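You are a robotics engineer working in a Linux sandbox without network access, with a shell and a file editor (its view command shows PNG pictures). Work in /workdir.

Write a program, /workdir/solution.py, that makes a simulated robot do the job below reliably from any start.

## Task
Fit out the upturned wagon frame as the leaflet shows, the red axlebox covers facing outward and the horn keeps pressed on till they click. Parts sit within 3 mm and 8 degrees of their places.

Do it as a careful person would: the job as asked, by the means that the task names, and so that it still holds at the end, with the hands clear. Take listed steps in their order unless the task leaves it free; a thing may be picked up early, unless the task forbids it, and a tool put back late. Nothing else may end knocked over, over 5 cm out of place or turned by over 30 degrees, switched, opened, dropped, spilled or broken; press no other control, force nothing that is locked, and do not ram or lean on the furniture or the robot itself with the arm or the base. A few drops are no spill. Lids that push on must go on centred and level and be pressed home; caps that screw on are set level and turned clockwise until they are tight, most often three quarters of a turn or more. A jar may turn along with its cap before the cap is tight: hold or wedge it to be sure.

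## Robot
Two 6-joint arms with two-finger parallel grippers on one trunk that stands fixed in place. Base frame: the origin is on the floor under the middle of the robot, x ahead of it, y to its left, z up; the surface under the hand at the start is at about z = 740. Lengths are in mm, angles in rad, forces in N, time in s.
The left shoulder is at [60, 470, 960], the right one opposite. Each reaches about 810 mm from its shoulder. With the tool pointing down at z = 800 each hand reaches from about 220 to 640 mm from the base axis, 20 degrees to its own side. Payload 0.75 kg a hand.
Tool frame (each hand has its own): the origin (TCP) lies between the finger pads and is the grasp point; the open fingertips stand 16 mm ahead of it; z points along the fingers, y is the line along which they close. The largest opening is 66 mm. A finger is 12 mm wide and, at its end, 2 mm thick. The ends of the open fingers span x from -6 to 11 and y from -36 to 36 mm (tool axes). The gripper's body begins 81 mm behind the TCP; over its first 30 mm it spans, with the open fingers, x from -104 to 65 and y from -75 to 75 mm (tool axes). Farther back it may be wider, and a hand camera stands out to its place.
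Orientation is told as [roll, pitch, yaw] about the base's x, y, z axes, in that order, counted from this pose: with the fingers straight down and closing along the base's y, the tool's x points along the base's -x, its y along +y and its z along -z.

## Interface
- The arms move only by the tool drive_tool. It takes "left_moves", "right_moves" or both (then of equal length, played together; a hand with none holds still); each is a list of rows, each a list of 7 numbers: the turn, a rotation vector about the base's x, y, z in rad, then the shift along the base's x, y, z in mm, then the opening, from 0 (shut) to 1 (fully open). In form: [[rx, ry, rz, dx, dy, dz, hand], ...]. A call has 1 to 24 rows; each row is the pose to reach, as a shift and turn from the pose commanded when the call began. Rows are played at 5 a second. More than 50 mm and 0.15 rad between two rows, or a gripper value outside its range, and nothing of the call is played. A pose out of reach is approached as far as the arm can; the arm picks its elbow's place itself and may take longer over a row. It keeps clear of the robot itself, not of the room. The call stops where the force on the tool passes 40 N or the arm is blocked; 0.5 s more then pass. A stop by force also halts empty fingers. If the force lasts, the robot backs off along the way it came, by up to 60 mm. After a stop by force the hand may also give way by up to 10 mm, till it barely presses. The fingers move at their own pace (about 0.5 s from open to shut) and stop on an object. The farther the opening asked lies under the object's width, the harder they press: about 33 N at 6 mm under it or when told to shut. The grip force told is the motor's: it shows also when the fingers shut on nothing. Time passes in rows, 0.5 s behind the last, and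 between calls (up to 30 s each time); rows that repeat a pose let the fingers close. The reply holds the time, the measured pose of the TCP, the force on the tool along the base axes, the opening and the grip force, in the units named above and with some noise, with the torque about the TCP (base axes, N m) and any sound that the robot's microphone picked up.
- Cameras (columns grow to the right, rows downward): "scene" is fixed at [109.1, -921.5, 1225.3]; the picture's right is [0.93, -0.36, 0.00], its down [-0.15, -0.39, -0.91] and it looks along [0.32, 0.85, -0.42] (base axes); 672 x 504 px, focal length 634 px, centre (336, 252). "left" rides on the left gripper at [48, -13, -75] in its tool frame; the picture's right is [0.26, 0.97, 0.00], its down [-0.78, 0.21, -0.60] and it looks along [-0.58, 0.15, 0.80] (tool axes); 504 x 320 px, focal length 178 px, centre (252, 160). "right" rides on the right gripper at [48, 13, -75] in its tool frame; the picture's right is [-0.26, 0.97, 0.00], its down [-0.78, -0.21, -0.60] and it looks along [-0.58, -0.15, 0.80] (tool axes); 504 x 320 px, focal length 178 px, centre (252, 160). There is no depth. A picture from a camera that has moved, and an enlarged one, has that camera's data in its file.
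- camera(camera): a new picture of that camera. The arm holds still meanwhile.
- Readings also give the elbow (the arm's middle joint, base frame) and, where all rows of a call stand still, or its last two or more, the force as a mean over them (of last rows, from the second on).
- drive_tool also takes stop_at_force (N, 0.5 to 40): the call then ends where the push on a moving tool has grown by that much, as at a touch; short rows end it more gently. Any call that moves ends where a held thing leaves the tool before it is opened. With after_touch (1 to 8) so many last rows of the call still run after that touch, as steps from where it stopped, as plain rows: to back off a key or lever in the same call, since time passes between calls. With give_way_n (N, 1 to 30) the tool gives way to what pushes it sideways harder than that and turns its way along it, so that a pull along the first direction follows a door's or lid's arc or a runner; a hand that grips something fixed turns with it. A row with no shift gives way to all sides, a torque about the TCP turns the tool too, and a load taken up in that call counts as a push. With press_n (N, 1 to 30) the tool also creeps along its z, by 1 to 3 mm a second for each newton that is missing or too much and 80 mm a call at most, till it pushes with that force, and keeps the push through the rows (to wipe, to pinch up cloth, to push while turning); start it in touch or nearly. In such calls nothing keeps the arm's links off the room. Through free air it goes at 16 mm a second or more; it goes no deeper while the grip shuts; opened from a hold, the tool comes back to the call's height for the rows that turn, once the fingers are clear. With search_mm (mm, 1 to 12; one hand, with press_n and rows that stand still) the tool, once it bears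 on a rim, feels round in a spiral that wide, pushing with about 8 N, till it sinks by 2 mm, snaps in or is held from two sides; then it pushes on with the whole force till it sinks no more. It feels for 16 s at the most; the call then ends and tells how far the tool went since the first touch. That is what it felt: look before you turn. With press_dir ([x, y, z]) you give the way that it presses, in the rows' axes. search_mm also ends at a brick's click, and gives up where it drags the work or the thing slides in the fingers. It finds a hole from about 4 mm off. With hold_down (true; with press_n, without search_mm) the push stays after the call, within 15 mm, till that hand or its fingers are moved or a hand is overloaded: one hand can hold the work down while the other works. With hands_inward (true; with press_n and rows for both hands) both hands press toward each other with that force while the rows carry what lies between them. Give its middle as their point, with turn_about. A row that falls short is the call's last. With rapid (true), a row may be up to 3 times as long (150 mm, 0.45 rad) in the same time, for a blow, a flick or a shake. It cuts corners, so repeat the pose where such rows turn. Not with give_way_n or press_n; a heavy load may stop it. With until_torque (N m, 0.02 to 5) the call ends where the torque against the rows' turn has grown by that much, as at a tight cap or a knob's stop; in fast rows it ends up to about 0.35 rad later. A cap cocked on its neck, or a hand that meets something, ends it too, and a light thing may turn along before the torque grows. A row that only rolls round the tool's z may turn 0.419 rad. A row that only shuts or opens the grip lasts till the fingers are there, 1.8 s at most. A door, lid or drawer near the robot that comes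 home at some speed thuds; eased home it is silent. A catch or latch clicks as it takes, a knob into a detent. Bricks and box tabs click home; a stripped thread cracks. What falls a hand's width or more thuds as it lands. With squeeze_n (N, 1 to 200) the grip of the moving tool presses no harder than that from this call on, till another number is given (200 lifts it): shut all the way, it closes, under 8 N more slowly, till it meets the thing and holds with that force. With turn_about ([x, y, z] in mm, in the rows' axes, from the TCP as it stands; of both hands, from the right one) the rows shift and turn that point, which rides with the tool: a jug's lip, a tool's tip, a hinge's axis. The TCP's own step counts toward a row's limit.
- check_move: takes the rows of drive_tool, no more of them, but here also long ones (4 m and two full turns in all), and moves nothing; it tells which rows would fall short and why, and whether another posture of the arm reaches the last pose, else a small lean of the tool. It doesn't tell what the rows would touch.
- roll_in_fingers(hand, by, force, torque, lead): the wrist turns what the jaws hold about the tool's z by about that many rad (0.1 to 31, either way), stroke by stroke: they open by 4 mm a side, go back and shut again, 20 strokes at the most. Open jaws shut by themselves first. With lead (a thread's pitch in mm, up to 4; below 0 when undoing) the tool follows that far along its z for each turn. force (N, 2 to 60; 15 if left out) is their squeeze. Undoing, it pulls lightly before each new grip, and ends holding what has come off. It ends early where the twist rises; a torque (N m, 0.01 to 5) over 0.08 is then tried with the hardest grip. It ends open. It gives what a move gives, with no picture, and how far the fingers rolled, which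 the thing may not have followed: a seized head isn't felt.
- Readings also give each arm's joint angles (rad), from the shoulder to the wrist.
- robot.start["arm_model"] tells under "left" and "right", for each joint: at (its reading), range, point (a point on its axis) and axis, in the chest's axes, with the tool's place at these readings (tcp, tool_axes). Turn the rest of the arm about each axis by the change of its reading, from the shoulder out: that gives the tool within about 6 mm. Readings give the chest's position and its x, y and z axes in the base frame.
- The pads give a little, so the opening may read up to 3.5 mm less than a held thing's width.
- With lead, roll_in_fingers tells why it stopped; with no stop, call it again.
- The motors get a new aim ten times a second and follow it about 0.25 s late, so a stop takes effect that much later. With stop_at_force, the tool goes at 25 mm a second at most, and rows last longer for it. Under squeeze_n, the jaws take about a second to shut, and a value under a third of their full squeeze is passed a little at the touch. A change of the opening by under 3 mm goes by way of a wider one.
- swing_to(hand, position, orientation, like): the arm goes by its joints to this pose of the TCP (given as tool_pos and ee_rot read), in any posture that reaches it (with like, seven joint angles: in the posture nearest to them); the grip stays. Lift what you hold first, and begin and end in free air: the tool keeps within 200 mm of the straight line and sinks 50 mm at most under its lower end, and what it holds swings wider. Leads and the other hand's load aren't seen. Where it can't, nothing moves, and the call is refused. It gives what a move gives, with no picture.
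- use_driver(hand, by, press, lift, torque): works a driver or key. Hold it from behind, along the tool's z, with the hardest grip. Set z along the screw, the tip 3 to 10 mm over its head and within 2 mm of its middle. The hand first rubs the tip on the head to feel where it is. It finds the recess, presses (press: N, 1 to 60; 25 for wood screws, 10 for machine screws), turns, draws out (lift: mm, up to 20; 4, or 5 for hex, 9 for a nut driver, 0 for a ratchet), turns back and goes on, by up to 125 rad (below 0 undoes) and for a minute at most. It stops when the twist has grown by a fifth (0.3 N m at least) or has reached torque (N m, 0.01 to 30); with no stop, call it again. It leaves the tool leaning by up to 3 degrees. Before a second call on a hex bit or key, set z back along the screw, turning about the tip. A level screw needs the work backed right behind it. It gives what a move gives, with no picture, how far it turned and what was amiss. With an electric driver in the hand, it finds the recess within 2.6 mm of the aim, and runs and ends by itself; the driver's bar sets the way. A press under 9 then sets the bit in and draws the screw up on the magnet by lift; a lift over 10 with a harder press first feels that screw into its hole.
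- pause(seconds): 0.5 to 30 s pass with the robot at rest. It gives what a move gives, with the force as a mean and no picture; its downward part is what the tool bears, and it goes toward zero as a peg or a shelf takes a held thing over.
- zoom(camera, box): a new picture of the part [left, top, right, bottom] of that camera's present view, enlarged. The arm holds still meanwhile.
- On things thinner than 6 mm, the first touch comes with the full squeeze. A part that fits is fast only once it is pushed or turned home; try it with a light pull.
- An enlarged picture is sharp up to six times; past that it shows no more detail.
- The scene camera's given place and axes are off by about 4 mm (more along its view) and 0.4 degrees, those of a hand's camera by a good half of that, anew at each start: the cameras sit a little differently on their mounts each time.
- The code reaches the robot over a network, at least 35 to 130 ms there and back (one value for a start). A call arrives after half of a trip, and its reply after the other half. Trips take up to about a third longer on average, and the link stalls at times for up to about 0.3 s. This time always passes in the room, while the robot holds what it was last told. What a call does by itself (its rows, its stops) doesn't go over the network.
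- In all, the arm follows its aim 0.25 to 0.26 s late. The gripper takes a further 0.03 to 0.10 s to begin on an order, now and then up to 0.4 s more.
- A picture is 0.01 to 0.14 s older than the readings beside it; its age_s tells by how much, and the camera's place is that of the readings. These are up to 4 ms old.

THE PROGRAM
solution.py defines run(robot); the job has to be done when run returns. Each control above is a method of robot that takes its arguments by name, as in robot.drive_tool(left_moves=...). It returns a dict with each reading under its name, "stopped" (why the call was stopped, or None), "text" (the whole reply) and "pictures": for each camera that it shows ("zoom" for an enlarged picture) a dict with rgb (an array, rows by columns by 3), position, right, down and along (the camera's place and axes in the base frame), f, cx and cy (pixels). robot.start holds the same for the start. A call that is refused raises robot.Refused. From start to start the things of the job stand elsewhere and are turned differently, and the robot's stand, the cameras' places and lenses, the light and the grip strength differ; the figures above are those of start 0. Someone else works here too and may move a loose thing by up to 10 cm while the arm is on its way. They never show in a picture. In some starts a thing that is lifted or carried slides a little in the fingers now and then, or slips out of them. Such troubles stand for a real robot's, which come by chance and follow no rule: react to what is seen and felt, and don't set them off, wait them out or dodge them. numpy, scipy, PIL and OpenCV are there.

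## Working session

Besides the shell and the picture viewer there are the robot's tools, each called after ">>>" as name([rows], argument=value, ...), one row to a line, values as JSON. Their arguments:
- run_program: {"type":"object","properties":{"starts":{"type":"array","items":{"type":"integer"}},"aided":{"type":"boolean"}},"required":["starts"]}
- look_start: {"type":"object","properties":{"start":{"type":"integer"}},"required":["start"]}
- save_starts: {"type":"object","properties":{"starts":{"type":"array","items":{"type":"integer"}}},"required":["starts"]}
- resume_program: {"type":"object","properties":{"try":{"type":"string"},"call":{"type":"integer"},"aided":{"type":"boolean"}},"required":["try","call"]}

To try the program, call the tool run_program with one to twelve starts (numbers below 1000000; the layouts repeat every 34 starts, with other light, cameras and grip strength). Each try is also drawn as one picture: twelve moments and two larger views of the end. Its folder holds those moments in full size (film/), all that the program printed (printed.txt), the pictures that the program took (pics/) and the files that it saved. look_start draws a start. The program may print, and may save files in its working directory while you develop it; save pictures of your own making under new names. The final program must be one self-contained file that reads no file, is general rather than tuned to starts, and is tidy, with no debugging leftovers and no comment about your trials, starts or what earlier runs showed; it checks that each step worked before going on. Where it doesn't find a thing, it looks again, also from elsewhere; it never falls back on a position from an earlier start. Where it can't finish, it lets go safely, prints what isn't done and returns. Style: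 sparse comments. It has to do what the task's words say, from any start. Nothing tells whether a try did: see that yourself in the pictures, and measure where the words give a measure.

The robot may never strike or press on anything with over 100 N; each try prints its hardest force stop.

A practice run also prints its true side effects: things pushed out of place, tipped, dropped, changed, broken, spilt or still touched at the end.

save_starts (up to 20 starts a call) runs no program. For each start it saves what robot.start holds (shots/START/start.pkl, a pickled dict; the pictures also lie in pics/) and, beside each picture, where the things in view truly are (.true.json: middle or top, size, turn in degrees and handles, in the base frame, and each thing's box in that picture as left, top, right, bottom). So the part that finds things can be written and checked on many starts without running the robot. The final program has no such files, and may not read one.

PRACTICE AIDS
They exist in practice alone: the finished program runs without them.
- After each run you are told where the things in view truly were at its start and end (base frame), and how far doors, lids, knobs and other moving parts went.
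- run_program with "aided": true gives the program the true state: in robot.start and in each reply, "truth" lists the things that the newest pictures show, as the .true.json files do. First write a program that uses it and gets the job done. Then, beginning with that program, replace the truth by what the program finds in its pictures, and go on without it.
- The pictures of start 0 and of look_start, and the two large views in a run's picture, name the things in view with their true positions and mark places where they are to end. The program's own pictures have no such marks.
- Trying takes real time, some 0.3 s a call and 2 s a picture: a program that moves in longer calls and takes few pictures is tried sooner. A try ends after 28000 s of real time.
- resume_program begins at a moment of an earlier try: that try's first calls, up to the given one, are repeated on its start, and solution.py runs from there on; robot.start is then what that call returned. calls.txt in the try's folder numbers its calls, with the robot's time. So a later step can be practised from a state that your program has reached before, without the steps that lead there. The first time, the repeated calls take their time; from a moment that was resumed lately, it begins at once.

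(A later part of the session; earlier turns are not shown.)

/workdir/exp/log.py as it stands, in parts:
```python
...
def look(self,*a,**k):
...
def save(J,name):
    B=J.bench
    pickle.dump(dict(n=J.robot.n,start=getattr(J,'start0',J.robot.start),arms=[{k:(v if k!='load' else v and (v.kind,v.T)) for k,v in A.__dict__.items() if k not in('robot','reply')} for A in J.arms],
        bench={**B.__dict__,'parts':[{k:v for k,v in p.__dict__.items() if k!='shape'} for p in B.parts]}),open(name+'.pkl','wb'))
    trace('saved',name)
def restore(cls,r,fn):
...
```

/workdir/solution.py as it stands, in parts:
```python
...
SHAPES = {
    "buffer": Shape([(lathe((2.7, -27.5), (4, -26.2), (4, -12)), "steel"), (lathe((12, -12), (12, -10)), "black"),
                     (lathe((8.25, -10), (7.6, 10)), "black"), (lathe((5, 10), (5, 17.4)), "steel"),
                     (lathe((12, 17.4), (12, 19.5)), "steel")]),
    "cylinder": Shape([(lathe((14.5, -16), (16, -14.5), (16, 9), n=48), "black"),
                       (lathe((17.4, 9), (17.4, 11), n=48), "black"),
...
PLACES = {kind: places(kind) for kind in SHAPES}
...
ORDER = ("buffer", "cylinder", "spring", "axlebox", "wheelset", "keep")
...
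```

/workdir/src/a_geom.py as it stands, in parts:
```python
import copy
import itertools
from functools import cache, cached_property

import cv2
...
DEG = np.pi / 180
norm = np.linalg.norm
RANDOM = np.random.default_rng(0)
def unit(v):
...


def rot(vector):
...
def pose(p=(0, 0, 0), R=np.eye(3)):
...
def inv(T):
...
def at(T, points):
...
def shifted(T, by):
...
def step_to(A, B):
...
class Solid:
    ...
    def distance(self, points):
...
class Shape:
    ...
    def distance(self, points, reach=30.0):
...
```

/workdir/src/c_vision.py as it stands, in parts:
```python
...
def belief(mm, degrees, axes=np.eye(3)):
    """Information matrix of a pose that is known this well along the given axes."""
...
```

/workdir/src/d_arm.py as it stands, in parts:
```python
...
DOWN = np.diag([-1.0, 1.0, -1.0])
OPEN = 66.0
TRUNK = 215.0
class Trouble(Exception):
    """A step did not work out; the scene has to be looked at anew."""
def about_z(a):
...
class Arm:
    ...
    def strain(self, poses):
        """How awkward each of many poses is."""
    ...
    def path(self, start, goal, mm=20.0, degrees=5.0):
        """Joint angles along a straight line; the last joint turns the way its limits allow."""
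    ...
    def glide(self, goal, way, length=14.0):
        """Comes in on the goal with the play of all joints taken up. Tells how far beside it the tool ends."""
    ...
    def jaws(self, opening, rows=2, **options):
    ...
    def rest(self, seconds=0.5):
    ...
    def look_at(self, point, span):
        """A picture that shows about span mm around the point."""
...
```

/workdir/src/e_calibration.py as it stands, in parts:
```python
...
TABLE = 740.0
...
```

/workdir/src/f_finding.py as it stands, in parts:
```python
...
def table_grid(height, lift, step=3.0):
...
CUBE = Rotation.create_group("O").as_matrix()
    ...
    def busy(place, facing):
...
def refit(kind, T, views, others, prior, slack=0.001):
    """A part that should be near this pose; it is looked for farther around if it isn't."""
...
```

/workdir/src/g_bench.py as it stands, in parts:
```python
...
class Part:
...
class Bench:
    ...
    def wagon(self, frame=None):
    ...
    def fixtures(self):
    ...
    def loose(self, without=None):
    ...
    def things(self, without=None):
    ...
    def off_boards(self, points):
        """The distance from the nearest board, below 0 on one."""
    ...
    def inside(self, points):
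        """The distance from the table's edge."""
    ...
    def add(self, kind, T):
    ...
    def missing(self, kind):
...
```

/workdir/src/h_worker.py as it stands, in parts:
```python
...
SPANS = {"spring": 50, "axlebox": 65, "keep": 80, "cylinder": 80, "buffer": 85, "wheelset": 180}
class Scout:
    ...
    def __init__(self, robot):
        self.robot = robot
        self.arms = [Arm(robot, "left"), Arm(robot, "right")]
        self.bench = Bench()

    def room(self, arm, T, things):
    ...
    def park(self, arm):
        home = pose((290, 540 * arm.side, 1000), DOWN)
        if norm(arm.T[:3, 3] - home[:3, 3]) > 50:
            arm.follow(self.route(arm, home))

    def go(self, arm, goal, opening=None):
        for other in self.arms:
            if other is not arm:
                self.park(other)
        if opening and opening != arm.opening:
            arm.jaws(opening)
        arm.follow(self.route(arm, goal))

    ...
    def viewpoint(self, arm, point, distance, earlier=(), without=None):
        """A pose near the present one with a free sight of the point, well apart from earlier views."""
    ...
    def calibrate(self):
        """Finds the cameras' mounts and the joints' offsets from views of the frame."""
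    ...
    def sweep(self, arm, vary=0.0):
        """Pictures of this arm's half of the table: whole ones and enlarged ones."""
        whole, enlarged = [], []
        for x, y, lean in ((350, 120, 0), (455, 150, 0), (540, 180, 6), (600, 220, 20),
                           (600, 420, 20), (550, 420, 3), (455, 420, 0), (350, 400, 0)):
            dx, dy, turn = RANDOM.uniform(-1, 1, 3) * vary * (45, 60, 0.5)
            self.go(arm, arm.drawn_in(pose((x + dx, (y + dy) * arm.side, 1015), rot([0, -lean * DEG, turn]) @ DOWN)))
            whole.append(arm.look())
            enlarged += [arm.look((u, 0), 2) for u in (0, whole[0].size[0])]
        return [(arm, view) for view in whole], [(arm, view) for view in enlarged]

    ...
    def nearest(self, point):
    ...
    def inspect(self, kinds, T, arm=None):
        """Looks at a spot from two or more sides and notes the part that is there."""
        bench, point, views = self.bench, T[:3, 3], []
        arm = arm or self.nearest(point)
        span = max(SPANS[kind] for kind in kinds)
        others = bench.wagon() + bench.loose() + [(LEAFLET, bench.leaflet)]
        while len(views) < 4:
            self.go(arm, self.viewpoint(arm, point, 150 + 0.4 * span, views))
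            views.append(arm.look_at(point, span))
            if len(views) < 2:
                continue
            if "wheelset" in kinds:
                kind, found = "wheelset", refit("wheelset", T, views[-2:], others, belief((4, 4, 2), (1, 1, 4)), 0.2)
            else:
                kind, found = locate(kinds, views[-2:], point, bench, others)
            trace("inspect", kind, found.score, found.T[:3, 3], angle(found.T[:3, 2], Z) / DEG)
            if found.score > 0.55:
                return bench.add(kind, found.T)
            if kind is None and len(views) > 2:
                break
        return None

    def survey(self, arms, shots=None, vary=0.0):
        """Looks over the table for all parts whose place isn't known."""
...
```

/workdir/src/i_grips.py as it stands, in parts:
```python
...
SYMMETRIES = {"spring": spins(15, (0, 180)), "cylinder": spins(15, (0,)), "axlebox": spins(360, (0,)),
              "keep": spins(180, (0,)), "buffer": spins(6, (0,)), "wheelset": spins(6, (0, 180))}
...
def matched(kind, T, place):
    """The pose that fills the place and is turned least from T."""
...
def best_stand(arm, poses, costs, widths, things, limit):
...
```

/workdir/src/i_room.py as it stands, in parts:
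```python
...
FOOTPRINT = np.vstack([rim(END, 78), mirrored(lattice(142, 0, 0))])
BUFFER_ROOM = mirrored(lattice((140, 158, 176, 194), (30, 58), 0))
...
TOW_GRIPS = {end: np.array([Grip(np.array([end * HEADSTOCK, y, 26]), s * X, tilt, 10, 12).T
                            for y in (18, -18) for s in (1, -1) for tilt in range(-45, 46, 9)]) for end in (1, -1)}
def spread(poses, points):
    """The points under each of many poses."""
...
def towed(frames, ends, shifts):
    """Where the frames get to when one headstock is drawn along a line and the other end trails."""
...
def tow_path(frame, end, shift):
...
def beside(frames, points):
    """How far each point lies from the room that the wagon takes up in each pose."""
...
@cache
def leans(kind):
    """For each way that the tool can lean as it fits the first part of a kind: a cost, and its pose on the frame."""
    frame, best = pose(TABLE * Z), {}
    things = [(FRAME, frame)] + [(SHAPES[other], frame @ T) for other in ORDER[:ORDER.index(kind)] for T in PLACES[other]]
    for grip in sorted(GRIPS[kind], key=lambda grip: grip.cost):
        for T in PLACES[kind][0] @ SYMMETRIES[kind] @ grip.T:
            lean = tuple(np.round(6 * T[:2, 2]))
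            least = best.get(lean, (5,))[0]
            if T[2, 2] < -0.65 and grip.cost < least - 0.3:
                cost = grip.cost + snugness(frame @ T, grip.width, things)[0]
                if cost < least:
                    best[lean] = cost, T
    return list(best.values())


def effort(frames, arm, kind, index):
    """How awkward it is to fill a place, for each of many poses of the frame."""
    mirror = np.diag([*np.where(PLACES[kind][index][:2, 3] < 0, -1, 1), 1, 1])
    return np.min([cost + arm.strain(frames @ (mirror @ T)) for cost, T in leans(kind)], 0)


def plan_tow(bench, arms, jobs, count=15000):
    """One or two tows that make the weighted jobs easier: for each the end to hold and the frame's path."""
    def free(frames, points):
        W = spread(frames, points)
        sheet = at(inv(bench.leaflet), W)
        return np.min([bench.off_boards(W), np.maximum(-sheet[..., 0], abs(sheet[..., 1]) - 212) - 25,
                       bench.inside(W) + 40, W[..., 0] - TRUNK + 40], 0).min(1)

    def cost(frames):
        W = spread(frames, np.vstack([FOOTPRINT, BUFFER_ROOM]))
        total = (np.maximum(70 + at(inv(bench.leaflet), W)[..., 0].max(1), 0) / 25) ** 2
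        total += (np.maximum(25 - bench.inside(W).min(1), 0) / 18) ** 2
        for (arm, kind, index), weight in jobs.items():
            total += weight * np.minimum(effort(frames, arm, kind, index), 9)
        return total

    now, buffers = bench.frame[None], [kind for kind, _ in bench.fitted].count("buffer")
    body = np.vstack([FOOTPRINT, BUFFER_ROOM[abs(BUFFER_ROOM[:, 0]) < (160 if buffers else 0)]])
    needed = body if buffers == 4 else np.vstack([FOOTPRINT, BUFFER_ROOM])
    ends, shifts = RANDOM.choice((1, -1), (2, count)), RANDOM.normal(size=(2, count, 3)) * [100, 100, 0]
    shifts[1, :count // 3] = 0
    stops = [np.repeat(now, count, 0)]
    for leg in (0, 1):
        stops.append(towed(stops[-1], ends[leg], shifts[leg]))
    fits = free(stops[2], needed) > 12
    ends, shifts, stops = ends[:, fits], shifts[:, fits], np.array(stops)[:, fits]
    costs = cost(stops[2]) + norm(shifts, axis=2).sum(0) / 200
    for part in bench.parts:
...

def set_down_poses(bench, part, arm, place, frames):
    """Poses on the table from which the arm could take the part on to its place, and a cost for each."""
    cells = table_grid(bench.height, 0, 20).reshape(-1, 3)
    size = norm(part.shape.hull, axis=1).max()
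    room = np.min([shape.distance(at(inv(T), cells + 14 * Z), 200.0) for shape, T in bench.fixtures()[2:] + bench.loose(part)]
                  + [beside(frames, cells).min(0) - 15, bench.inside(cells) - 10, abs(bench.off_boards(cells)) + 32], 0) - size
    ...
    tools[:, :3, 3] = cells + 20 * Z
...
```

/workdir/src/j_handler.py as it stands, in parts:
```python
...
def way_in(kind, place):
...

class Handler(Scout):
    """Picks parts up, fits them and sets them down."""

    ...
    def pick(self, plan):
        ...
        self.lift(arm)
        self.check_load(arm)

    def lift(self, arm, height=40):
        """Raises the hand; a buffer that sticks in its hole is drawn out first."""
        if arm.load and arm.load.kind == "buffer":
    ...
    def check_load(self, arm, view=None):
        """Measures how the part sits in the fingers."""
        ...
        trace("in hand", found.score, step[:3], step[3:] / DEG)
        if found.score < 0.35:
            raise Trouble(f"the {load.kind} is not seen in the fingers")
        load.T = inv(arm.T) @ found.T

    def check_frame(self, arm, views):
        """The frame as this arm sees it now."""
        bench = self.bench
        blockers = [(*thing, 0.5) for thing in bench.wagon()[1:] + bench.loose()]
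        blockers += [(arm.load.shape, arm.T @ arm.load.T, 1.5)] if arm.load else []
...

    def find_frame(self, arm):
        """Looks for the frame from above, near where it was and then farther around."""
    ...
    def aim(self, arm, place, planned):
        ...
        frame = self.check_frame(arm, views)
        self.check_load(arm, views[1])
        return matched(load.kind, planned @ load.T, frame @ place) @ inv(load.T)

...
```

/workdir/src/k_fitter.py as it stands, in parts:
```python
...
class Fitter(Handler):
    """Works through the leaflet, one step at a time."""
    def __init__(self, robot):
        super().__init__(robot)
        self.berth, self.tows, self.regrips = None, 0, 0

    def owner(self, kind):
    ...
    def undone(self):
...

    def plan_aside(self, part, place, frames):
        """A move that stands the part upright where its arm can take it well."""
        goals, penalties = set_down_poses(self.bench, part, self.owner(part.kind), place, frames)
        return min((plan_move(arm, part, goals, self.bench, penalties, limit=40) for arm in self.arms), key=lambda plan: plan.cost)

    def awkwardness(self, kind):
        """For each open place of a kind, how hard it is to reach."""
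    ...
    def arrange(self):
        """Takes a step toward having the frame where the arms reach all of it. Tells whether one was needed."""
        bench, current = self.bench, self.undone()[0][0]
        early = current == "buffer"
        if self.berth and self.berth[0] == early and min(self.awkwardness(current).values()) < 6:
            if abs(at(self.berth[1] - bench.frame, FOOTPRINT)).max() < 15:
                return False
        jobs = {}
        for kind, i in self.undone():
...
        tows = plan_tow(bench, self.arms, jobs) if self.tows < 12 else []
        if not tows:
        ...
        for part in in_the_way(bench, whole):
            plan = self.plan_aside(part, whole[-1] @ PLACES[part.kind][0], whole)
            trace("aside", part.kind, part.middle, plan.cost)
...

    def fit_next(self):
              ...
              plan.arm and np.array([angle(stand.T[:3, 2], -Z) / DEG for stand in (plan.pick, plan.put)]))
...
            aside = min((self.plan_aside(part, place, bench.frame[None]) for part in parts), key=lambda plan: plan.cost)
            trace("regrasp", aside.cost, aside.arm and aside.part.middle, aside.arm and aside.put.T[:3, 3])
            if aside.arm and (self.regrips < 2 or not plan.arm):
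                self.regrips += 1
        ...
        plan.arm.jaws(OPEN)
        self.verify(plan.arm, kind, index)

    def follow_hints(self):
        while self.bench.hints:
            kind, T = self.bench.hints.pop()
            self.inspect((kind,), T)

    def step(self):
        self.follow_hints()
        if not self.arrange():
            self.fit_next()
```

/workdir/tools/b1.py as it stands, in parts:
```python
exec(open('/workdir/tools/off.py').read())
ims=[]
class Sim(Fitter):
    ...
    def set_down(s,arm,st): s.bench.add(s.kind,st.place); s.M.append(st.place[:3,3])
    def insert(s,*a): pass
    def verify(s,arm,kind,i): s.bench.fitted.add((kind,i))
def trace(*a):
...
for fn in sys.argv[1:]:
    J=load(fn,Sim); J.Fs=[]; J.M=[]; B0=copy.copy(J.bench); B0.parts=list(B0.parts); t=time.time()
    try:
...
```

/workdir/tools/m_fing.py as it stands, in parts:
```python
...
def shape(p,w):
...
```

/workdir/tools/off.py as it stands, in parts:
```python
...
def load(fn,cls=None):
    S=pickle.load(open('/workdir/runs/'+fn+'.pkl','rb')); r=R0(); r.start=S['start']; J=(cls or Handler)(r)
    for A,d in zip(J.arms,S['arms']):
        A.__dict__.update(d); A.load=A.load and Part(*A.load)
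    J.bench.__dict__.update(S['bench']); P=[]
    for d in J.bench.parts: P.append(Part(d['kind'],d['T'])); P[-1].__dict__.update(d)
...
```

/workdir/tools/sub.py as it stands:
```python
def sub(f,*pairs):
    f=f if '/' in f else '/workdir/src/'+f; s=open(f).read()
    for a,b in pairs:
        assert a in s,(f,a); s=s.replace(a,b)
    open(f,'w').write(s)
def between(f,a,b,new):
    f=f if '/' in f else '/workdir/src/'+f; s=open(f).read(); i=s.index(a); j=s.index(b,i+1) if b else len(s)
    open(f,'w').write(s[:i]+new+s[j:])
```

View /workdir/tmp/a.png

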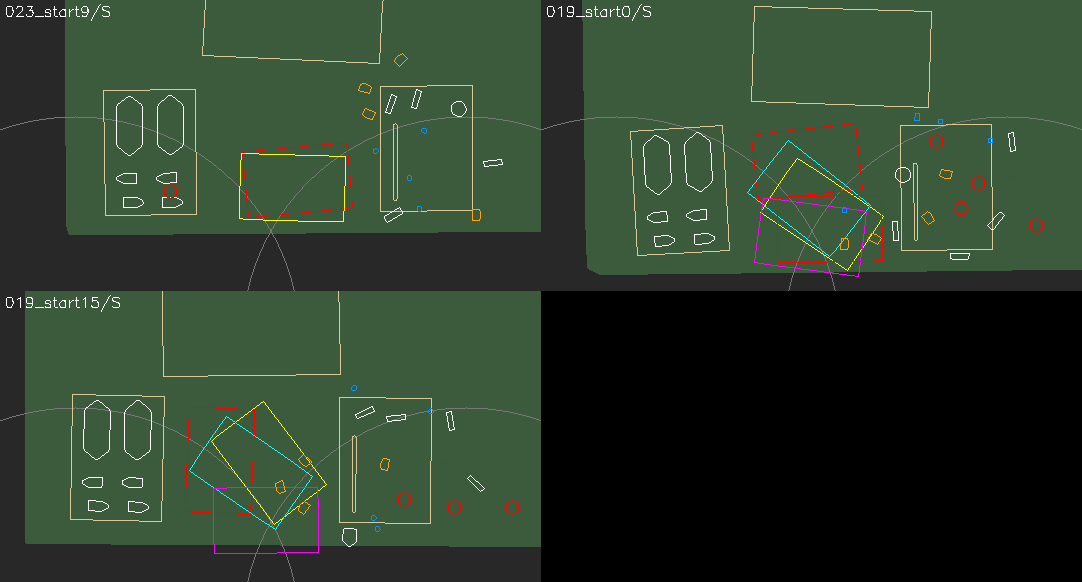

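```bash
cd /workdir; python - <<'EOF'
import sys; sys.path.insert(0,'tools')
from sub import *
between('i_room.py','    ends, shifts = RANDOM','def set_down_poses','''    ends, shifts = RANDOM.choice((1, -1), (3, count)), RANDOM.normal(size=(3, count, 3)) * [100, 100, 0]
    stops, margin = np.tile(now, (4, count, 1, 1)), min(free(now, body)[0] - 1, 8)
    costs, options = np.zeros(count), []
    for leg in range(3):
        stops[leg + 1] = towed(stops[leg], ends[leg], shifts[leg])
        costs += np.where(free(stops[leg + 1], body) > margin, 1.2 + norm(shifts[leg], axis=1) / 200, np.inf)
        for end in (1, -1):
            own = (ends[leg] == end) & np.isfinite(costs)
            costs[own] += 0.3 * np.min([np.maximum(*(arm.strain(frames[own] @ grip) for frames in stops[leg:leg + 2]))
                                        for arm in arms for grip in TOW_GRIPS[end][1:10]], 0)
        sound = np.flatnonzero(np.isfinite(costs))
        if not len(sound):
            break
        final = sound[free(stops[leg + 1, sound], needed) > 12]
        crowd = (beside(stops[leg + 1, final], np.array([part.middle for part in bench.parts])) < 45).sum(1)
        options += [(total, stops[:leg + 1, i], ends[:leg + 1, i], shifts[:leg + 1, i])
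                    for total, i in zip(costs[final] + cost(stops[leg + 1, final]) + 0.7 * crowd, final)]
        drawn = RANDOM.choice(sound, count)
        stops, costs = stops[:, drawn], costs[drawn]
        ends, shifts = (np.concatenate([legs[:leg + 1, drawn], legs[leg + 1:]]) for legs in (ends, shifts))
    present = cost(now)[0] - 1 + 20 * (free(now, needed)[0] < 2 and buffers < 4)
    for _, *legs in sorted((option for option in options if option[0] < present), key=lambda option: option[0]):
        tows = [(end, tow_path(frame, end, shift)) for frame, end, shift in zip(*legs)]
        if all(free(path, body).min() > margin for _, path in tows):
            return tows
    return []


''')
sub('i_room.py',("count=15000","count=6000"),('"""One or two tows that','"""Up to three tows that'),("effort(frames, arm, kind, index), 9)","effort(frames, arm, kind, index), 12)"),
("""        W = spread(frames, np.vstack([FOOTPRINT, BUFFER_ROOM]))
""","""        W = spread(frames, needed)
"""),("(np.maximum(25 - bench.inside(W).min(1), 0) / 18) ** 2","4 * ((np.maximum(60 - bench.inside(W), 0) / 30) ** 2).mean(1)"))
between('i_room.py','def set_down_poses',None,'''def set_down_poses(bench, part, arm, index, frames):
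    """Poses on the table, clear of these poses of the frame, and how awkward it would be to go on from each."""
    kind, cells = part.kind, table_grid(bench.height, 0, 20).reshape(-1, 3)
    room = np.min([shape.distance(at(inv(T), cells + 14 * Z), 200) for shape, T in bench.fixtures()[2:] + bench.loose(part)]
                  + [beside(frames, cells).min(0) - 15, bench.inside(cells) - 25, abs(bench.off_boards(cells)) + 32], 0)
    room -= norm(part.shape.hull, axis=1).max()
    tools = np.tile(pose(R=DOWN), (len(cells), 1, 1))
    tools[:, :3, 3] = cells + 20 * Z
    costs = np.minimum(arm.strain(tools), norm(cells - arm.shoulder, axis=1) / 100)
    costs += norm(cells - part.middle, axis=1) / 300 + (np.maximum(60 - room, 0) / 25) ** 2
    costs[(room < 36) | (cells[:, 0] < TRUNK + 70)] = np.inf
    stances = np.array([pose(-(part.shape.hull @ R[2]).min() * Z, about_z(a * DEG) @ R) for R in CUBE for a in range(0, 90, 15)])
    stances = stances[stances[:, 2, 3] < max(18, stances[:, 2, 3].min() + 1)]
    last = min(leans(kind, index), key=lambda lean: min(lean[0] + arm.strain(frames[-1:] @ lean[1])[0], 20) + lean[1][2, 2])[1]
    grips = SYMMETRIES[kind] @ inv(PLACES[kind][index]) @ last
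    poses, penalties = [], []
    while len(poses) < 12 and np.isfinite(costs.min()):
        spot = cells[costs.argmin()]
        poses.append(pose(spot) @ stances)
        direct = arm.strain((poses[-1][:, None] @ grips).reshape(-1, 4, 4)).reshape(len(stances), -1).min(1)
        halfway = poses[-1].copy()
        halfway[:, :3, 2] = -unit(1.01 * Z + stances[:, :3, 2])
        penalties.append(costs.min() + np.minimum(1.5 * direct, 11 + np.minimum(arm.strain(halfway), 5) + 9 * (stances[:, 2, 2] < -0.5)))
        costs[norm(cells - spot, axis=1) < 70] = np.inf
    if not poses:
        raise Trouble("no room on the table")
    return np.vstack(poses), np.concatenate(penalties)
''')
sub('i_room.py',('''def leans(kind):
    """For each way that the tool can lean as it fits the first part of a kind: a cost, and its pose on the frame."""
''','''def leans(kind, index):
    """For each way that the tool can lean as it fills a place: a cost, and its position and axis on the frame."""
    if index:
        mirror = np.diag([*np.where(PLACES[kind][index][:2, 3] < 0, -1, 1), 1, 1])
        return [(cost, mirror @ T) for cost, T in leans(kind, 0)]
'''),('''    mirror = np.diag([*np.where(PLACES[kind][index][:2, 3] < 0, -1, 1), 1, 1])
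    return np.min([cost + arm.strain(frames @ (mirror @ T)) for cost, T in leans(kind)], 0)''','''    return np.min([cost + arm.strain(frames @ T) for cost, T in leans(kind, index)], 0)'''))
sub('k_fitter.py',("def plan_aside(self, part, place, frames)","def plan_aside(self, part, index, frames)"),("self.owner(part.kind), place, frames)","self.owner(part.kind), index, frames)"),
("self.plan_aside(part, whole[-1] @ PLACES[part.kind][0], whole)","self.plan_aside(part, 0, whole)"),("self.plan_aside(part, place, bench","self.plan_aside(part, index, bench"),
('''        early = current == "buffer"
        if self.berth and self.berth[0] == early and min(self.awkwardness(current).values()) < 6:
            if abs(at(self.berth[1] - bench.frame, FOOTPRINT)).max() < 15:
                return False
        jobs = {}
        for kind, i in self.undone():
            jobs[self.owner(kind), kind, i] = 1 if kind == current else 0.1 if early else 0.7
''','''        early, stuck = current == "buffer", min(self.awkwardness(current).values()) > 6
        if not stuck and self.berth and self.berth[0] == early and abs(at(self.berth[1] - bench.frame, FOOTPRINT)).max() < 15:
            return False
        now, later = 3 if stuck else 0.7, 0.05 if early else 0.3
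        jobs = {(self.owner(kind), kind, i): now if kind == current else later for kind, i in self.undone()}
'''),
("        if plan.cost > 4 + 1.5 * min(awkward[index], 6):\n","        excess = plan.cost - 1.5 * min(awkward[index], 6) - 2\n        if excess > 1:\n"),
("if aside.arm and (self.regrips < 2 or not plan.arm):","if aside.cost < excess and self.regrips < (2 if plan.arm else 4):"))
EOF
OMP_NUM_THREADS=1 python tools/b1.py 023_start9/S 019_start0/S 019_start15/S
```

```text
aside spring [ 517 -252] 2.4; tow 2 1 [540 -39] 63.8; tow 1 -1 [484   3] 37.8; plan buffer 1 6.4 left [394 334] [ 1 36]; plan buffer 3 3.8 left [394 240] [ 8 37]; tow 2 -1 [506 -66] 60.8; tow 1 1 [436 -79] 84.3; plan axlebox 1 6.9 right [ 667 -225] [36 36]; regrasp 2.2 [ 364 -492] [ 436 -442]; plan axlebox 3 6.2 right [ 667 -225] [36 36]; regrasp 4.0 [ 667 -225] [ 539 -381]; plan axlebox 2 inf None None None; regrasp 7.5 [ 736 -312] [ 558 -407]; plan wheelset 1 5.1 left [578 339] [16 50]; plan keep 1 4.2 right [ 364 -295] [20 36]; 
== 023_start9/S 18s 0
aside spring [375 -78] 0.9; aside axlebox [294 -77] 1.5; aside axlebox [ 306 -150] 1.2; aside keep [ 326 -201] 1.2; aside cylinder [ 460 -219] 1.5; tow 2 1 [437 -56] -102.5; tow 1 1 [380  15] -132.9; tow 2 1 [440  14] -114.0; tow 1 -1 [355 -41] -86.9; plan spring 1 inf None None None; regrasp 15.1 [ 599 -253] [ 534 -300]; plan spring 1 7.0 right [ 540 -300] [45 45]; regrasp 6.4 [ 540 -300] [ 540 -313]; plan keep 2 3.2 right [ 350 -443] [18 27]; plan keep 1 inf None None None; regrasp 13.6 [ 266 -355] [ 340 -362]; plan keep 1 6.0 right [ 340 -360] [45 45]; regrasp 4.7 [ 340 -360] [ 347 -367]; 
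== 019_start0/S 27s 0
aside axlebox [409 -24] 3.2; aside axlebox [360 -80] 3.2; aside axlebox [473 -82] 3.7; tow 2 -1 [455  13] 33.8; tow 1 1 [437  56] 50.4; aside cylinder [ 292 -189] 13.7; tow 2 1 [353  52] 77.6; tow 1 -1 [386   8] 91.7; plan cylinder 0 3.2 right [ 520 -520] [45 45]; plan spring 1 3.9 right [ 591 -385] [36 36]; plan axlebox 1 5.3 right [ 380 -320] [45 45]; plan keep 0 3.7 right [ 418 -492] [27 27]; tow 2 -1 [484  28] 127.5; tow 1 1 [449 -21] 150.1; plan keep 1 3.5 right [ 588 -225] [27 27]; 
== 019_start15/S 13s 0
```

View /workdir/tmp/a.png

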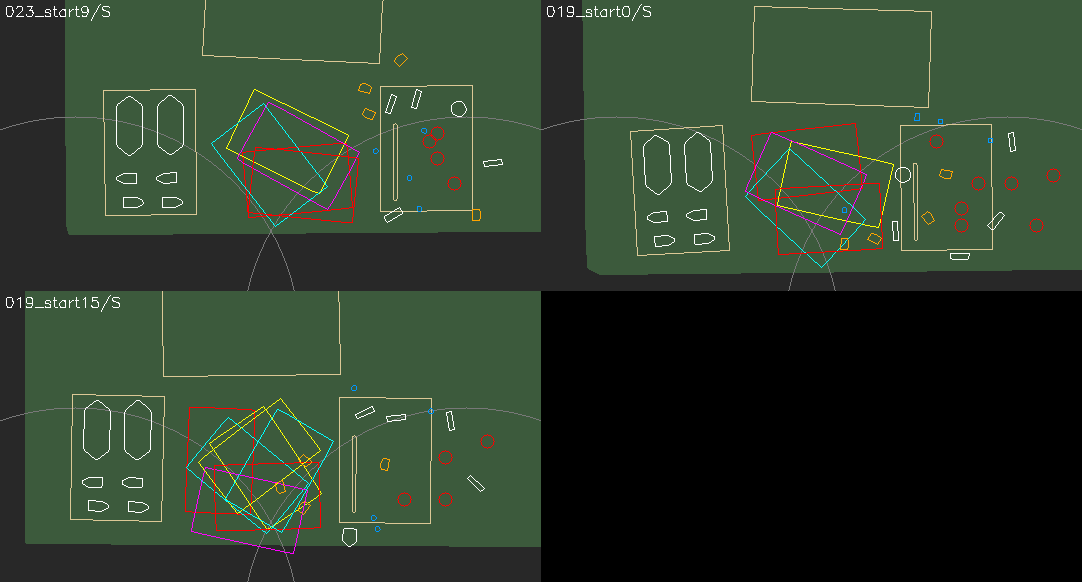

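```bash
cd /workdir; python - <<'EOF'
import sys; sys.path.insert(0,'tools')
from sub import *
between('k_fitter.py','    def verify(','    def plan_aside','''    def verify(self, kind, index, arm=None):
        """Notes whether a part is seen to sit in its place, starting with the arm that is above it."""
        bench, place, views = self.bench, PLACES[kind][index], []
        bench.fitted.discard((kind, index))
        point = at(bench.frame, place[:3, 3])
        for attempt in range(3):
            if attempt or not arm:
                arm = arm or self.nearest(point)
                self.go(arm, self.viewpoint(arm, point, 125 + 0.4 * SPANS[kind], views), OPEN)
            whole = arm.look()
            views.append(arm.look_at(point, SPANS[kind] + 5))
            frame = self.check_frame(arm, [whole, views[-1]], [(SHAPES[kind], bench.frame @ place)])
            prior = belief(0.6 + 2 * abs(way_in(kind, place)), 3, frame[:3, :3])
            found = refit(kind, frame @ place, views[-1:], bench.wagon(frame), prior)
            miss = step_to(found.T, matched(kind, found.T, frame @ place))
            trace("verify", kind, index, found.score, miss[:3] @ frame[:3, :3], miss[3:] / DEG)
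            if found.score > 0.5 and sits(kind, found.T, frame @ place):
                return bench.fitted.add((kind, index))
        if found.score > 0.6:
            bench.parts.append(Part(kind, found.T))
        else:
            bench.hints.append((kind, found.T))

''')
between('k_fitter.py','    def follow_hints',None,'''    def follow_hints(self):
        while self.bench.hints:
            kind, T = self.bench.hints.pop()
            self.inspect((kind,), T)

    def audit(self):
        """Looks again at the fitted parts that nothing holds down."""
        fitted = self.bench.fitted
        covers = {"spring": lambda i: ("axlebox", i), "axlebox": lambda i: ("wheelset", i // 2)}
        for kind, i in sorted(fitted, key=lambda job: at(self.bench.frame, PLACES[job[0]][job[1]][:3, 3])[1]):
            if kind not in covers or covers[kind](i) not in fitted:
                self.verify(kind, i)
        self.doubt = False

    def recover(self):
        """Gets the hand up and empty, and finds the frame again."""
        arm, bench = self.busy, self.bench
        arm.rest()
        if arm.width < 4:
            arm.load = None
        if not arm.load and arm.opening < arm.width + 1:
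            arm.jaws(arm.width + 10)
        if arm.T[2, 3] < TABLE + 130:
            self.lift(arm, min(TABLE + 140 - arm.T[2, 3], 80))
        if self.surveyed:
            self.find_frame(arm)
        if arm.load:
            load = Part(arm.load.kind, arm.T @ arm.load.T)
            goals, costs = set_down_poses(bench, load, self.owner(load.kind), 0, bench.frame[None])
            tools = (goals[:, None] @ SYMMETRIES[load.kind][::4] @ inv(arm.load.T)).reshape(-1, 4, 4)
            costs = np.repeat(costs, len(tools) // len(goals)) + arm.strain(tools)
            stand = best_stand(arm, tools, costs, np.full(len(tools), arm.width + 1), bench.things(), 60)
            if stand.T is None:
                raise Trouble(f"the {load.kind} can't be set down")
            stand.place = stand.T @ arm.load.T
            self.set_down(arm, stand)
        self.upset = False

    def step(self):
        bench = self.bench
        if self.upset:
            self.recover()
        elif not self.surveyed:
            self.bench = Bench()
            self.survey(self.arms[::-1], self.calibrate())
            self.surveyed = True
        elif bench.hints:
            self.follow_hints()
        elif self.doubt:
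            self.audit()
        elif any(bench.missing(kind) > 0 for kind in ORDER) and self.searches < 2:
            self.searches += 1
            self.survey(self.arms[::-1], vary=1.0)
        elif not any(part.kind == self.undone()[0][0] for part in bench.parts):
            self.searches = 1
            raise Trouble(f"a {self.undone()[0][0]} is not to be found")
        elif not self.arrange():
            self.fit_next()
            self.doubt = not self.undone()

    def work(self):
        troubles = Counter()
        while (self.undone() or self.doubt or self.upset) and troubles[len(self.undone())] < 7:
            try:
                self.step()
            except (Trouble, self.robot.Refused) as trouble:
                trace("TROUBLE", trouble)
                troubles[len(self.undone())] += 1
                self.upset, self.searches = True, min(self.searches, 1)
                self.doubt |= not self.busy.synced
        for arm in self.arms:
            self.park(arm)
        if self.undone():
            print("Not fitted:", ", ".join(f"{count} {kind}" for kind, count in Counter(dict(self.undone())).items()))
''')
sub('k_fitter.py',("self.berth, self.tows, self.regrips = None, 0, 0","self.berth, self.tows, self.regrips, self.searches = None, 0, 0, 0\n        self.surveyed = self.upset = self.doubt = False"),
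("self.verify(plan.arm, kind, index)","self.verify(kind, index, plan.arm)"),("Counter(dict(self.undone()))","Counter(kind for kind, _ in self.undone())"))
sub('a_geom.py',("import itertools\n","import itertools\nfrom collections import Counter\n"))
sub('h_worker.py',("        self.bench = Bench()\n","        self.bench, self.busy = Bench(), self.arms[0]\n"),
("""        if norm(arm.T[:3, 3] - home[:3, 3]) > 50:
""","""        if norm(arm.T[:3, 3] - home[:3, 3]) > 50:
            self.busy = arm
"""),("        if opening and opening != arm.opening:","        self.busy = arm\n        if opening and opening != arm.opening:"),
("self.go(arm, self.viewpoint(arm, point, 150 + 0.4 * span, views))","self.go(arm, self.viewpoint(arm, point, 150 + 0.4 * span, views), OPEN)"),
("rot([0, -lean * DEG, turn]) @ DOWN)))","rot([0, -lean * DEG, turn]) @ DOWN)), OPEN)"))
sub('j_handler.py',("def check_frame(self, arm, views):","def check_frame(self, arm, views, more=()):"),("bench.wagon()[1:] + bench.loose()]","[*bench.wagon()[1:], *bench.loose(), *more]]"),
('''class Handler''','''def sits(kind, T, place):
    miss = step_to(T, matched(kind, T, place))
    return miss[:3] @ way_in(kind, place) < 2 and norm(miss[:3]) < 2.8 and norm(miss[3:]) < 7 * DEG


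class Handler'''),
('''        if found.score < 0.35:
            raise Trouble(f"the {load.kind} is not seen in the fingers")
        load.T = inv(arm.T) @ found.T
''','''        if found.score > 0.4:
            load.T = inv(arm.T) @ found.T
        return found.score > 0.4
'''),
('''        self.check_load(arm, views[1])
''','''        if not self.check_load(arm, views[1]):
            raise Trouble(f"the {load.kind} is not seen in the fingers")
'''),
('''        self.check_load(arm)
        goal = matched(load.kind, stand.T @ load.T, stand.place) @ inv(load.T)
        arm.glide(shifted(goal, 6 * Z), -Z, 20)
''','''        height = 6 if self.check_load(arm) else 22
        goal = matched(load.kind, stand.T @ load.T, stand.place) @ inv(load.T)
        arm.glide(shifted(goal, height * Z), -Z, 20)
'''))
sub('tools/b1.py',("def verify(s,arm,kind,i)","def verify(s,kind,i,arm=None)"),("J.Fs=[];","J.Fs=[]; J.surveyed=True;"))
sub('exp/log.py',("pickle.dump(dict(n=J.robot.n,","pickle.dump(dict(n=J.robot.n,own={k:v for k,v in J.__dict__.items() if k not in('robot','arms','bench','busy','start0')},busy=J.arms.index(J.busy),"),
("    J.bench.__dict__.update(S['bench']); P=[]","    J.__dict__.update(S.get('own',dict(surveyed=True))); J.busy=J.arms[S.get('busy',1)]; J.bench.__dict__.update(S['bench']); P=[]"))
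sub('tools/off.py',("    J.bench.__dict__.update(S['bench']); P=[]","    J.__dict__.update(S.get('own',dict(surveyed=True))); J.busy=J.arms[S.get('busy',1)]; J.bench.__dict__.update(S['bench']); P=[]"),("(cls or Handler)","(cls or Fitter)"))
EOF
cat > exp/full.py <<'EOF'
_step=Fitter.step
def step(J):
    if J.surveyed: save(J,'S%d'%J.robot.n)
    _step(J)
Fitter.step=step
def report(r):
    T=open('trace.txt').read().splitlines()
    print('; '.join(l.replace('TROUBLE ','')[:70] for l in T if 'TROUBLE' in l)[:700])
def main(r):
    J=restore(Fitter,r,RESUME) if RESUME else Fitter(r)
    if not RESUME: J.start0={**r.start,'pictures':{k:{**p,'rgb':np.zeros_like(p['rgb'])[:,:,:1].repeat(3,2)} for k,p in r.start['pictures'].items() if k!='scene'}}
    try: J.work()
    finally: report(r)
RESUME=None
EOF
python build.py exp/log.py exp/full.py; cat exp/e10.py | head -8; df -h /workdir | tail -1; du -sh runs
```

```text
def main(r):
    J=Scout(r); B=J.bench; shots=J.calibrate()
    w1,e1=J.sweep(J.arms[1]); w2,e2=J.sweep(J.arms[0]); J.map_fixtures(w1+w2); J.recalibrate(shots+w1+w2)
    cells,M=J.clues([a.view(v.source,v.q) for a,v in e1+e2])
    print('t',r.last['time_s'],time.process_time())
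    ws=spot_wheelsets([a.view(v.source,v.q) for a,v in w2],B.height)
    cv2.imwrite('map.png',(M.clip(0,1)[::-1,::-1][...,[0,2,1]]*255).astype(np.uint8).transpose(1,0,2))
    S=M.max(2); todo=[(T[:3,3],3) for T in ws]
/dev/vda        252G  2.2G   79G   3% /
735M	runs
```

>>> run_program(starts=[0,9,15,4], aided=true)

```text
start 0: the program crashed; ended at 615 s after 533 calls; force stops 3, the hardest at 40 N; side effects: wg buffer3 is still touched; picture: runs/029_start0/film.png
truly, at the start (base frame, mm): wagon frame middle [494.0, 9.0, 774.0], turned -84.0 degrees; axle spring middle [599.0, -257.0, 746.0], turned -92.0 degrees; axlebox middle [296.0, -80.0, 750.0], turned -4.0 degrees; buffer middle [304.0, 349.0, 762.0], turned 3.0 degrees; axle spring middle [377.0, -80.0, 749.0], turned 61.0 degrees; axlebox middle [355.0, -281.0, 760.0], turned 38.0 degrees; buffer middle [309.0, 254.0, 762.0], turned 3.0 degrees; axle spring middle [588.0, -313.0, 749.0], turned 28.0 degrees; axlebox middle [460.0, -325.0, 760.0], turned -105.0 degrees; buffer middle [361.0, 367.0, 762.0], turned -177.0 degrees; axle spring middle [540.0, -432.0, 759.0], turned -112.0 degrees; axlebox middle [307.0, -153.0, 750.0], turned 61.0 degrees; buffer middle [366.0, 272.0, 762.0], turned -177.0 degrees; wheelset middle [487.0, 367.0, 781.0], turned -87.0 degrees; wheelset middle [493.0, 267.0, 781.0], turned -87.0 degrees; brake cylinder middle [460.0, -221.0, 771.0], turned 65.0 degrees
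truly, at the end (base frame, mm): wagon frame middle [406.0, 27.0, 774.0], turned -131.0 degrees; axle spring middle [599.0, -257.0, 746.0], turned -92.0 degrees; axlebox middle [434.0, -402.0, 760.0], turned -90.0 degrees; buffer middle [304.0, 349.0, 762.0], turned 3.0 degrees; axle spring middle [377.0, -361.0, 759.0], turned 150.0 degrees; axlebox middle [355.0, -281.0, 760.0], turned 38.0 degrees; buffer middle [309.0, 254.0, 762.0], turned 3.0 degrees; axle spring middle [588.0, -313.0, 749.0], turned 28.0 degrees; axlebox middle [460.0, -325.0, 760.0], turned -105.0 degrees; buffer middle [361.0, 367.0, 762.0], turned -177.0 degrees; axle spring middle [540.0, -432.0, 759.0], turned -112.0 degrees; axlebox middle [433.0, -502.0, 750.0], turned -90.0 degrees; buffer middle [351.0, -104.0, 761.0], turned -48.0 degrees; wheelset middle [487.0, 367.0, 781.0], turned -87.0 degrees; wheelset middle [493.0, 267.0, 781.0], turned -87.0 degrees; brake cylinder middle [460.0, -221.0, 771.0], turned 65.0 degrees
24 28s the left fingers are not to be seen; 47 55s the left fingers are not to be seen; 70 83s the left fingers are not to be seen; 338 404s right arm: stopped in row 1 (right hand): the held thing left; 526 607s the frame has been moved; 528 610s left arm: stopped in row 5 (left hand): the force on the tool; 531 613s left arm: stopped in row 6 (left hand): the force on the tool
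cpu 52
Traceback (most recent call last):
  File "solution.py", line 2138, in run
    try: main(R_[0])
         ~~~~^^^^^^^
  File "solution.py", line 2177, in main
    try: J.work()
         ~~~~~~^^
  File "solution.py", line 2098, in work
    self.park(arm)
    ~~~~~~~~~^^^^^
  File "solution.py", line 1292, in park
    arm.follow(self.route(arm, home))
    ~~~~~~~~~~^^^^^^^^^^^^^^^^^^^^^^^
  File "solution.py", line 744, in follow
    self.play([q + self.lead(q, np.clip((q - p) / 0.001, -1, 1)) for p, q in zip([self.q] + path, path)], **options)
    ~~~~~~~~~^^^^^^^^^^^^^^^^^^^^^^^^^^^^^^^^^^^^^^^^^^^^^^^^^^^^^^^^^^^^^^^^^^^^^^^^^^^^^^^^^^^^^^^^^^^^^^^^^^^^^^^
  File "solution.py", line 723, in play
    raise Trouble(f"{self.name} arm: {self.reply['stopped'] or 'out of reach'}")
<run_path>.Trouble: left arm: stopped in row 4 (left hand): the force on the tool passed its limit at 40 N (the readings are from after the stop); the commanded pose is now the measured one

start 9: the program ran to its end; ended at 854 s after 652 calls; force stops 2, the hardest at 46 N; side effects: wg spring3 is still touched; picture: runs/029_start9/film.png
truly, at the start (base frame, mm): wagon frame middle [454.0, -66.0, 774.0], turned -85.0 degrees; axle spring middle [523.0, -253.0, 749.0], turned -1.0 degrees; axlebox middle [370.0, -495.0, 750.0], turned 1.0 degrees; buffer middle [403.0, 329.0, 762.0], turned 0.0 degrees; axle spring middle [572.0, -371.0, 759.0], turned 169.0 degrees; axlebox middle [613.0, -238.0, 750.0], turned -114.0 degrees; buffer middle [404.0, 234.0, 762.0], turned 0.0 degrees; axle spring middle [459.0, -334.0, 759.0], turned 148.0 degrees; axlebox middle [743.0, -314.0, 750.0], turned 136.0 degrees; buffer middle [461.0, 344.0, 762.0], turned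 -180.0 degrees; axle spring middle [385.0, -359.0, 759.0], turned -126.0 degrees; axlebox middle [674.0, -227.0, 750.0], turned 74.0 degrees; buffer middle [462.0, 249.0, 762.0], turned -180.0 degrees; wheelset middle [588.0, 338.0, 781.0], turned -90.0 degrees; wheelset middle [588.0, 238.0, 781.0], turned -90.0 degrees; brake cylinder middle [624.0, -453.0, 771.0], turned 103.0 degrees
truly, at the end (base frame, mm): wagon frame middle [456.0, -71.0, 774.0], turned -95.0 degrees; axle spring middle [523.0, -253.0, 749.0], turned -1.0 degrees; axlebox middle [370.0, -495.0, 750.0], turned 1.0 degrees; buffer middle [400.0, -201.0, 759.0], turned -179.0 degrees; axle spring middle [572.0, -371.0, 759.0], turned 169.0 degrees; axlebox middle [613.0, -238.0, 750.0], turned -114.0 degrees; axlebox middle [743.0, -314.0, 750.0], turned 136.0 degrees; buffer middle [513.0, 60.0, 759.0], turned -26.0 degrees; axle spring middle [291.0, -540.0, 993.0], turned 0.0 degrees; axlebox middle [674.0, -227.0, 750.0], turned 74.0 degrees; buffer middle [488.0, -209.0, 759.0], turned 15.0 degrees; wheelset middle [588.0, 338.0, 781.0], turned -90.0 degrees; wheelset middle [588.0, 238.0, 781.0], turned -90.0 degrees; brake cylinder middle [456.0, -71.0, 767.0], turned 112.0 degrees; horn keep middle [636.0, -291.0, 756.0], turned 161.0 degrees; horn keep middle [648.0, -354.0, 756.0], turned 163.0 degrees
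Not fitted: 4 spring, 4 axlebox, 2 wheelset, 4 keep
328 408s the frame has been moved; 330 411s left arm: stopped in row 6 (left hand): the force on the tool; 631 806s right arm: stopped in row 4 (right hand): the force on the to; 636 812s the spring can't be set down; 639 818s the spring can't be set down; 642 826s the spring can't be set down; 645 833s the spring can't be set down; 648 840s the spring can't be set down; 651 847s the spring can't be set down
cpu 83

start 15: the program ran to its end; ended at 1131 s after 1245 calls; force stops 0; side effects: none; picture: runs/029_start15/film.png
truly, at the start (base frame, mm): wagon frame middle [477.0, 121.0, 774.0], turned 178.0 degrees; axle spring middle [314.0, -258.0, 749.0], turned 149.0 degrees; axlebox middle [366.0, -80.0, 750.0], turned 143.0 degrees; buffer middle [365.0, 413.0, 762.0], turned -1.0 degrees; axle spring middle [342.0, -248.0, 759.0], turned 116.0 degrees; axlebox middle [469.0, -276.0, 760.0], turned 171.0 degrees; buffer middle [363.0, 318.0, 762.0], turned -1.0 degrees; axle spring middle [653.0, -200.0, 749.0], turned -152.0 degrees; axlebox middle [414.0, -25.0, 750.0], turned -161.0 degrees; buffer middle [423.0, 426.0, 762.0], turned 179.0 degrees; axle spring middle [598.0, -384.0, 759.0], turned -120.0 degrees; axlebox middle [478.0, -83.0, 750.0], turned -134.0 degrees; buffer middle [422.0, 331.0, 762.0], turned 179.0 degrees; wheelset middle [550.0, 417.0, 781.0], turned -91.0 degrees; wheelset middle [548.0, 317.0, 781.0], turned -91.0 degrees; brake cylinder middle [291.0, -189.0, 757.0], turned -88.0 degrees
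truly, at the end (base frame, mm): wagon frame middle [438.0, 68.0, 774.0], turned -132.0 degrees; axle spring middle [314.0, -258.0, 749.0], turned 149.0 degrees; axlebox middle [383.0, -420.0, 750.0], turned -90.0 degrees; buffer middle [380.0, -61.0, 759.0], turned 144.0 degrees; axle spring middle [342.0, -248.0, 759.0], turned 116.0 degrees; axlebox middle [469.0, -276.0, 760.0], turned 171.0 degrees; buffer middle [315.0, -1.0, 759.0], turned 172.0 degrees; axlebox middle [385.0, -322.0, 760.0], turned 120.0 degrees; buffer middle [562.0, 138.0, 759.0], turned -49.0 degrees; axle spring middle [598.0, -384.0, 759.0], turned -120.0 degrees; buffer middle [497.0, 198.0, 759.0], turned 178.0 degrees; wheelset middle [550.0, 417.0, 781.0], turned -91.0 degrees; wheelset middle [548.0, 317.0, 781.0], turned -91.0 degrees; brake cylinder middle [291.0, -189.0, 757.0], turned -88.0 degrees; horn keep middle [592.0, -225.0, 756.0], turned 113.0 degrees; horn keep middle [426.0, -492.0, 746.0], turned 46.0 degrees
Not fitted: 1 cylinder, 4 spring, 4 axlebox, 2 wheelset, 4 keep
543 567s left arm: stopped in row 2 (left hand): the held thing left t; 765 762s a cylinder is not to be found; 850 836s a cylinder is not to be found; 928 893s a cylinder is not to be found; 1005 946s a cylinder is not to be found; 1082 1000s a cylinder is not to be found; 1166 1068s a cylinder is not to be found; 1244 1126s a cylinder is not to be found
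cpu 85

start 4: the program ran to its end; ended at 1002 s after 773 calls; force stops 0; side effects: wg buffer2 is still touched; picture: runs/029_start4/film.png
truly, at the start (base frame, mm): wagon frame middle [512.0, -19.0, 774.0], turned -91.0 degrees; axle spring middle [642.0, -250.0, 749.0], turned 167.0 degrees; axlebox middle [372.0, -391.0, 760.0], turned 46.0 degrees; buffer middle [341.0, 330.0, 762.0], turned 11.0 degrees; axle spring middle [567.0, -381.0, 759.0], turned 120.0 degrees; axlebox middle [470.0, -371.0, 760.0], turned -13.0 degrees; buffer middle [358.0, 237.0, 762.0], turned 11.0 degrees; axle spring middle [404.0, -138.0, 749.0], turned -161.0 degrees; axlebox middle [506.0, -203.0, 756.0], turned 62.0 degrees; buffer middle [395.0, 355.0, 762.0], turned -169.0 degrees; axle spring middle [319.0, -389.0, 746.0], turned -88.0 degrees; axlebox middle [331.0, -286.0, 760.0], turned -80.0 degrees; buffer middle [413.0, 262.0, 762.0], turned -169.0 degrees; wheelset middle [520.0, 372.0, 781.0], turned -79.0 degrees; wheelset middle [539.0, 274.0, 781.0], turned -79.0 degrees; brake cylinder middle [359.0, -197.0, 765.0], turned -108.0 degrees
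truly, at the end (base frame, mm): wagon frame middle [422.0, -7.0, 774.0], turned -129.0 degrees; axle spring middle [642.0, -250.0, 749.0], turned 167.0 degrees; axlebox middle [372.0, -391.0, 760.0], turned 46.0 degrees; buffer middle [541.0, 71.0, 759.0], turned 132.0 degrees; axle spring middle [567.0, -381.0, 759.0], turned 120.0 degrees; axlebox middle [470.0, -371.0, 760.0], turned -13.0 degrees; buffer middle [372.0, -140.0, 759.0], turned 160.0 degrees; axle spring middle [408.0, -318.0, 759.0], turned 19.0 degrees; axlebox middle [507.0, -203.0, 756.0], turned 62.0 degrees; buffer middle [282.0, 541.0, 988.0], turned 92.0 degrees; axle spring middle [319.0, -389.0, 746.0], turned -88.0 degrees; axlebox middle [331.0, -286.0, 760.0], turned -80.0 degrees; buffer middle [389.0, 244.0, 763.0], turned -102.0 degrees; wheelset middle [521.0, 372.0, 781.0], turned -79.0 degrees; wheelset middle [539.0, 274.0, 781.0], turned -79.0 degrees; brake cylinder middle [389.0, -576.0, 761.0], turned -84.0 degrees
Not fitted: 2 buffer, 1 cylinder, 4 spring, 4 axlebox, 2 wheelset, 4 keep
197 244s the spring has been moved; 463 554s left arm: out of reach; 515 627s left arm: out of reach; 565 699s left arm: out of reach; 615 770s left arm: out of reach; 668 846s left arm: out of reach; 719 919s left arm: out of reach; 770 993s left arm: out of reach
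cpu 63
```

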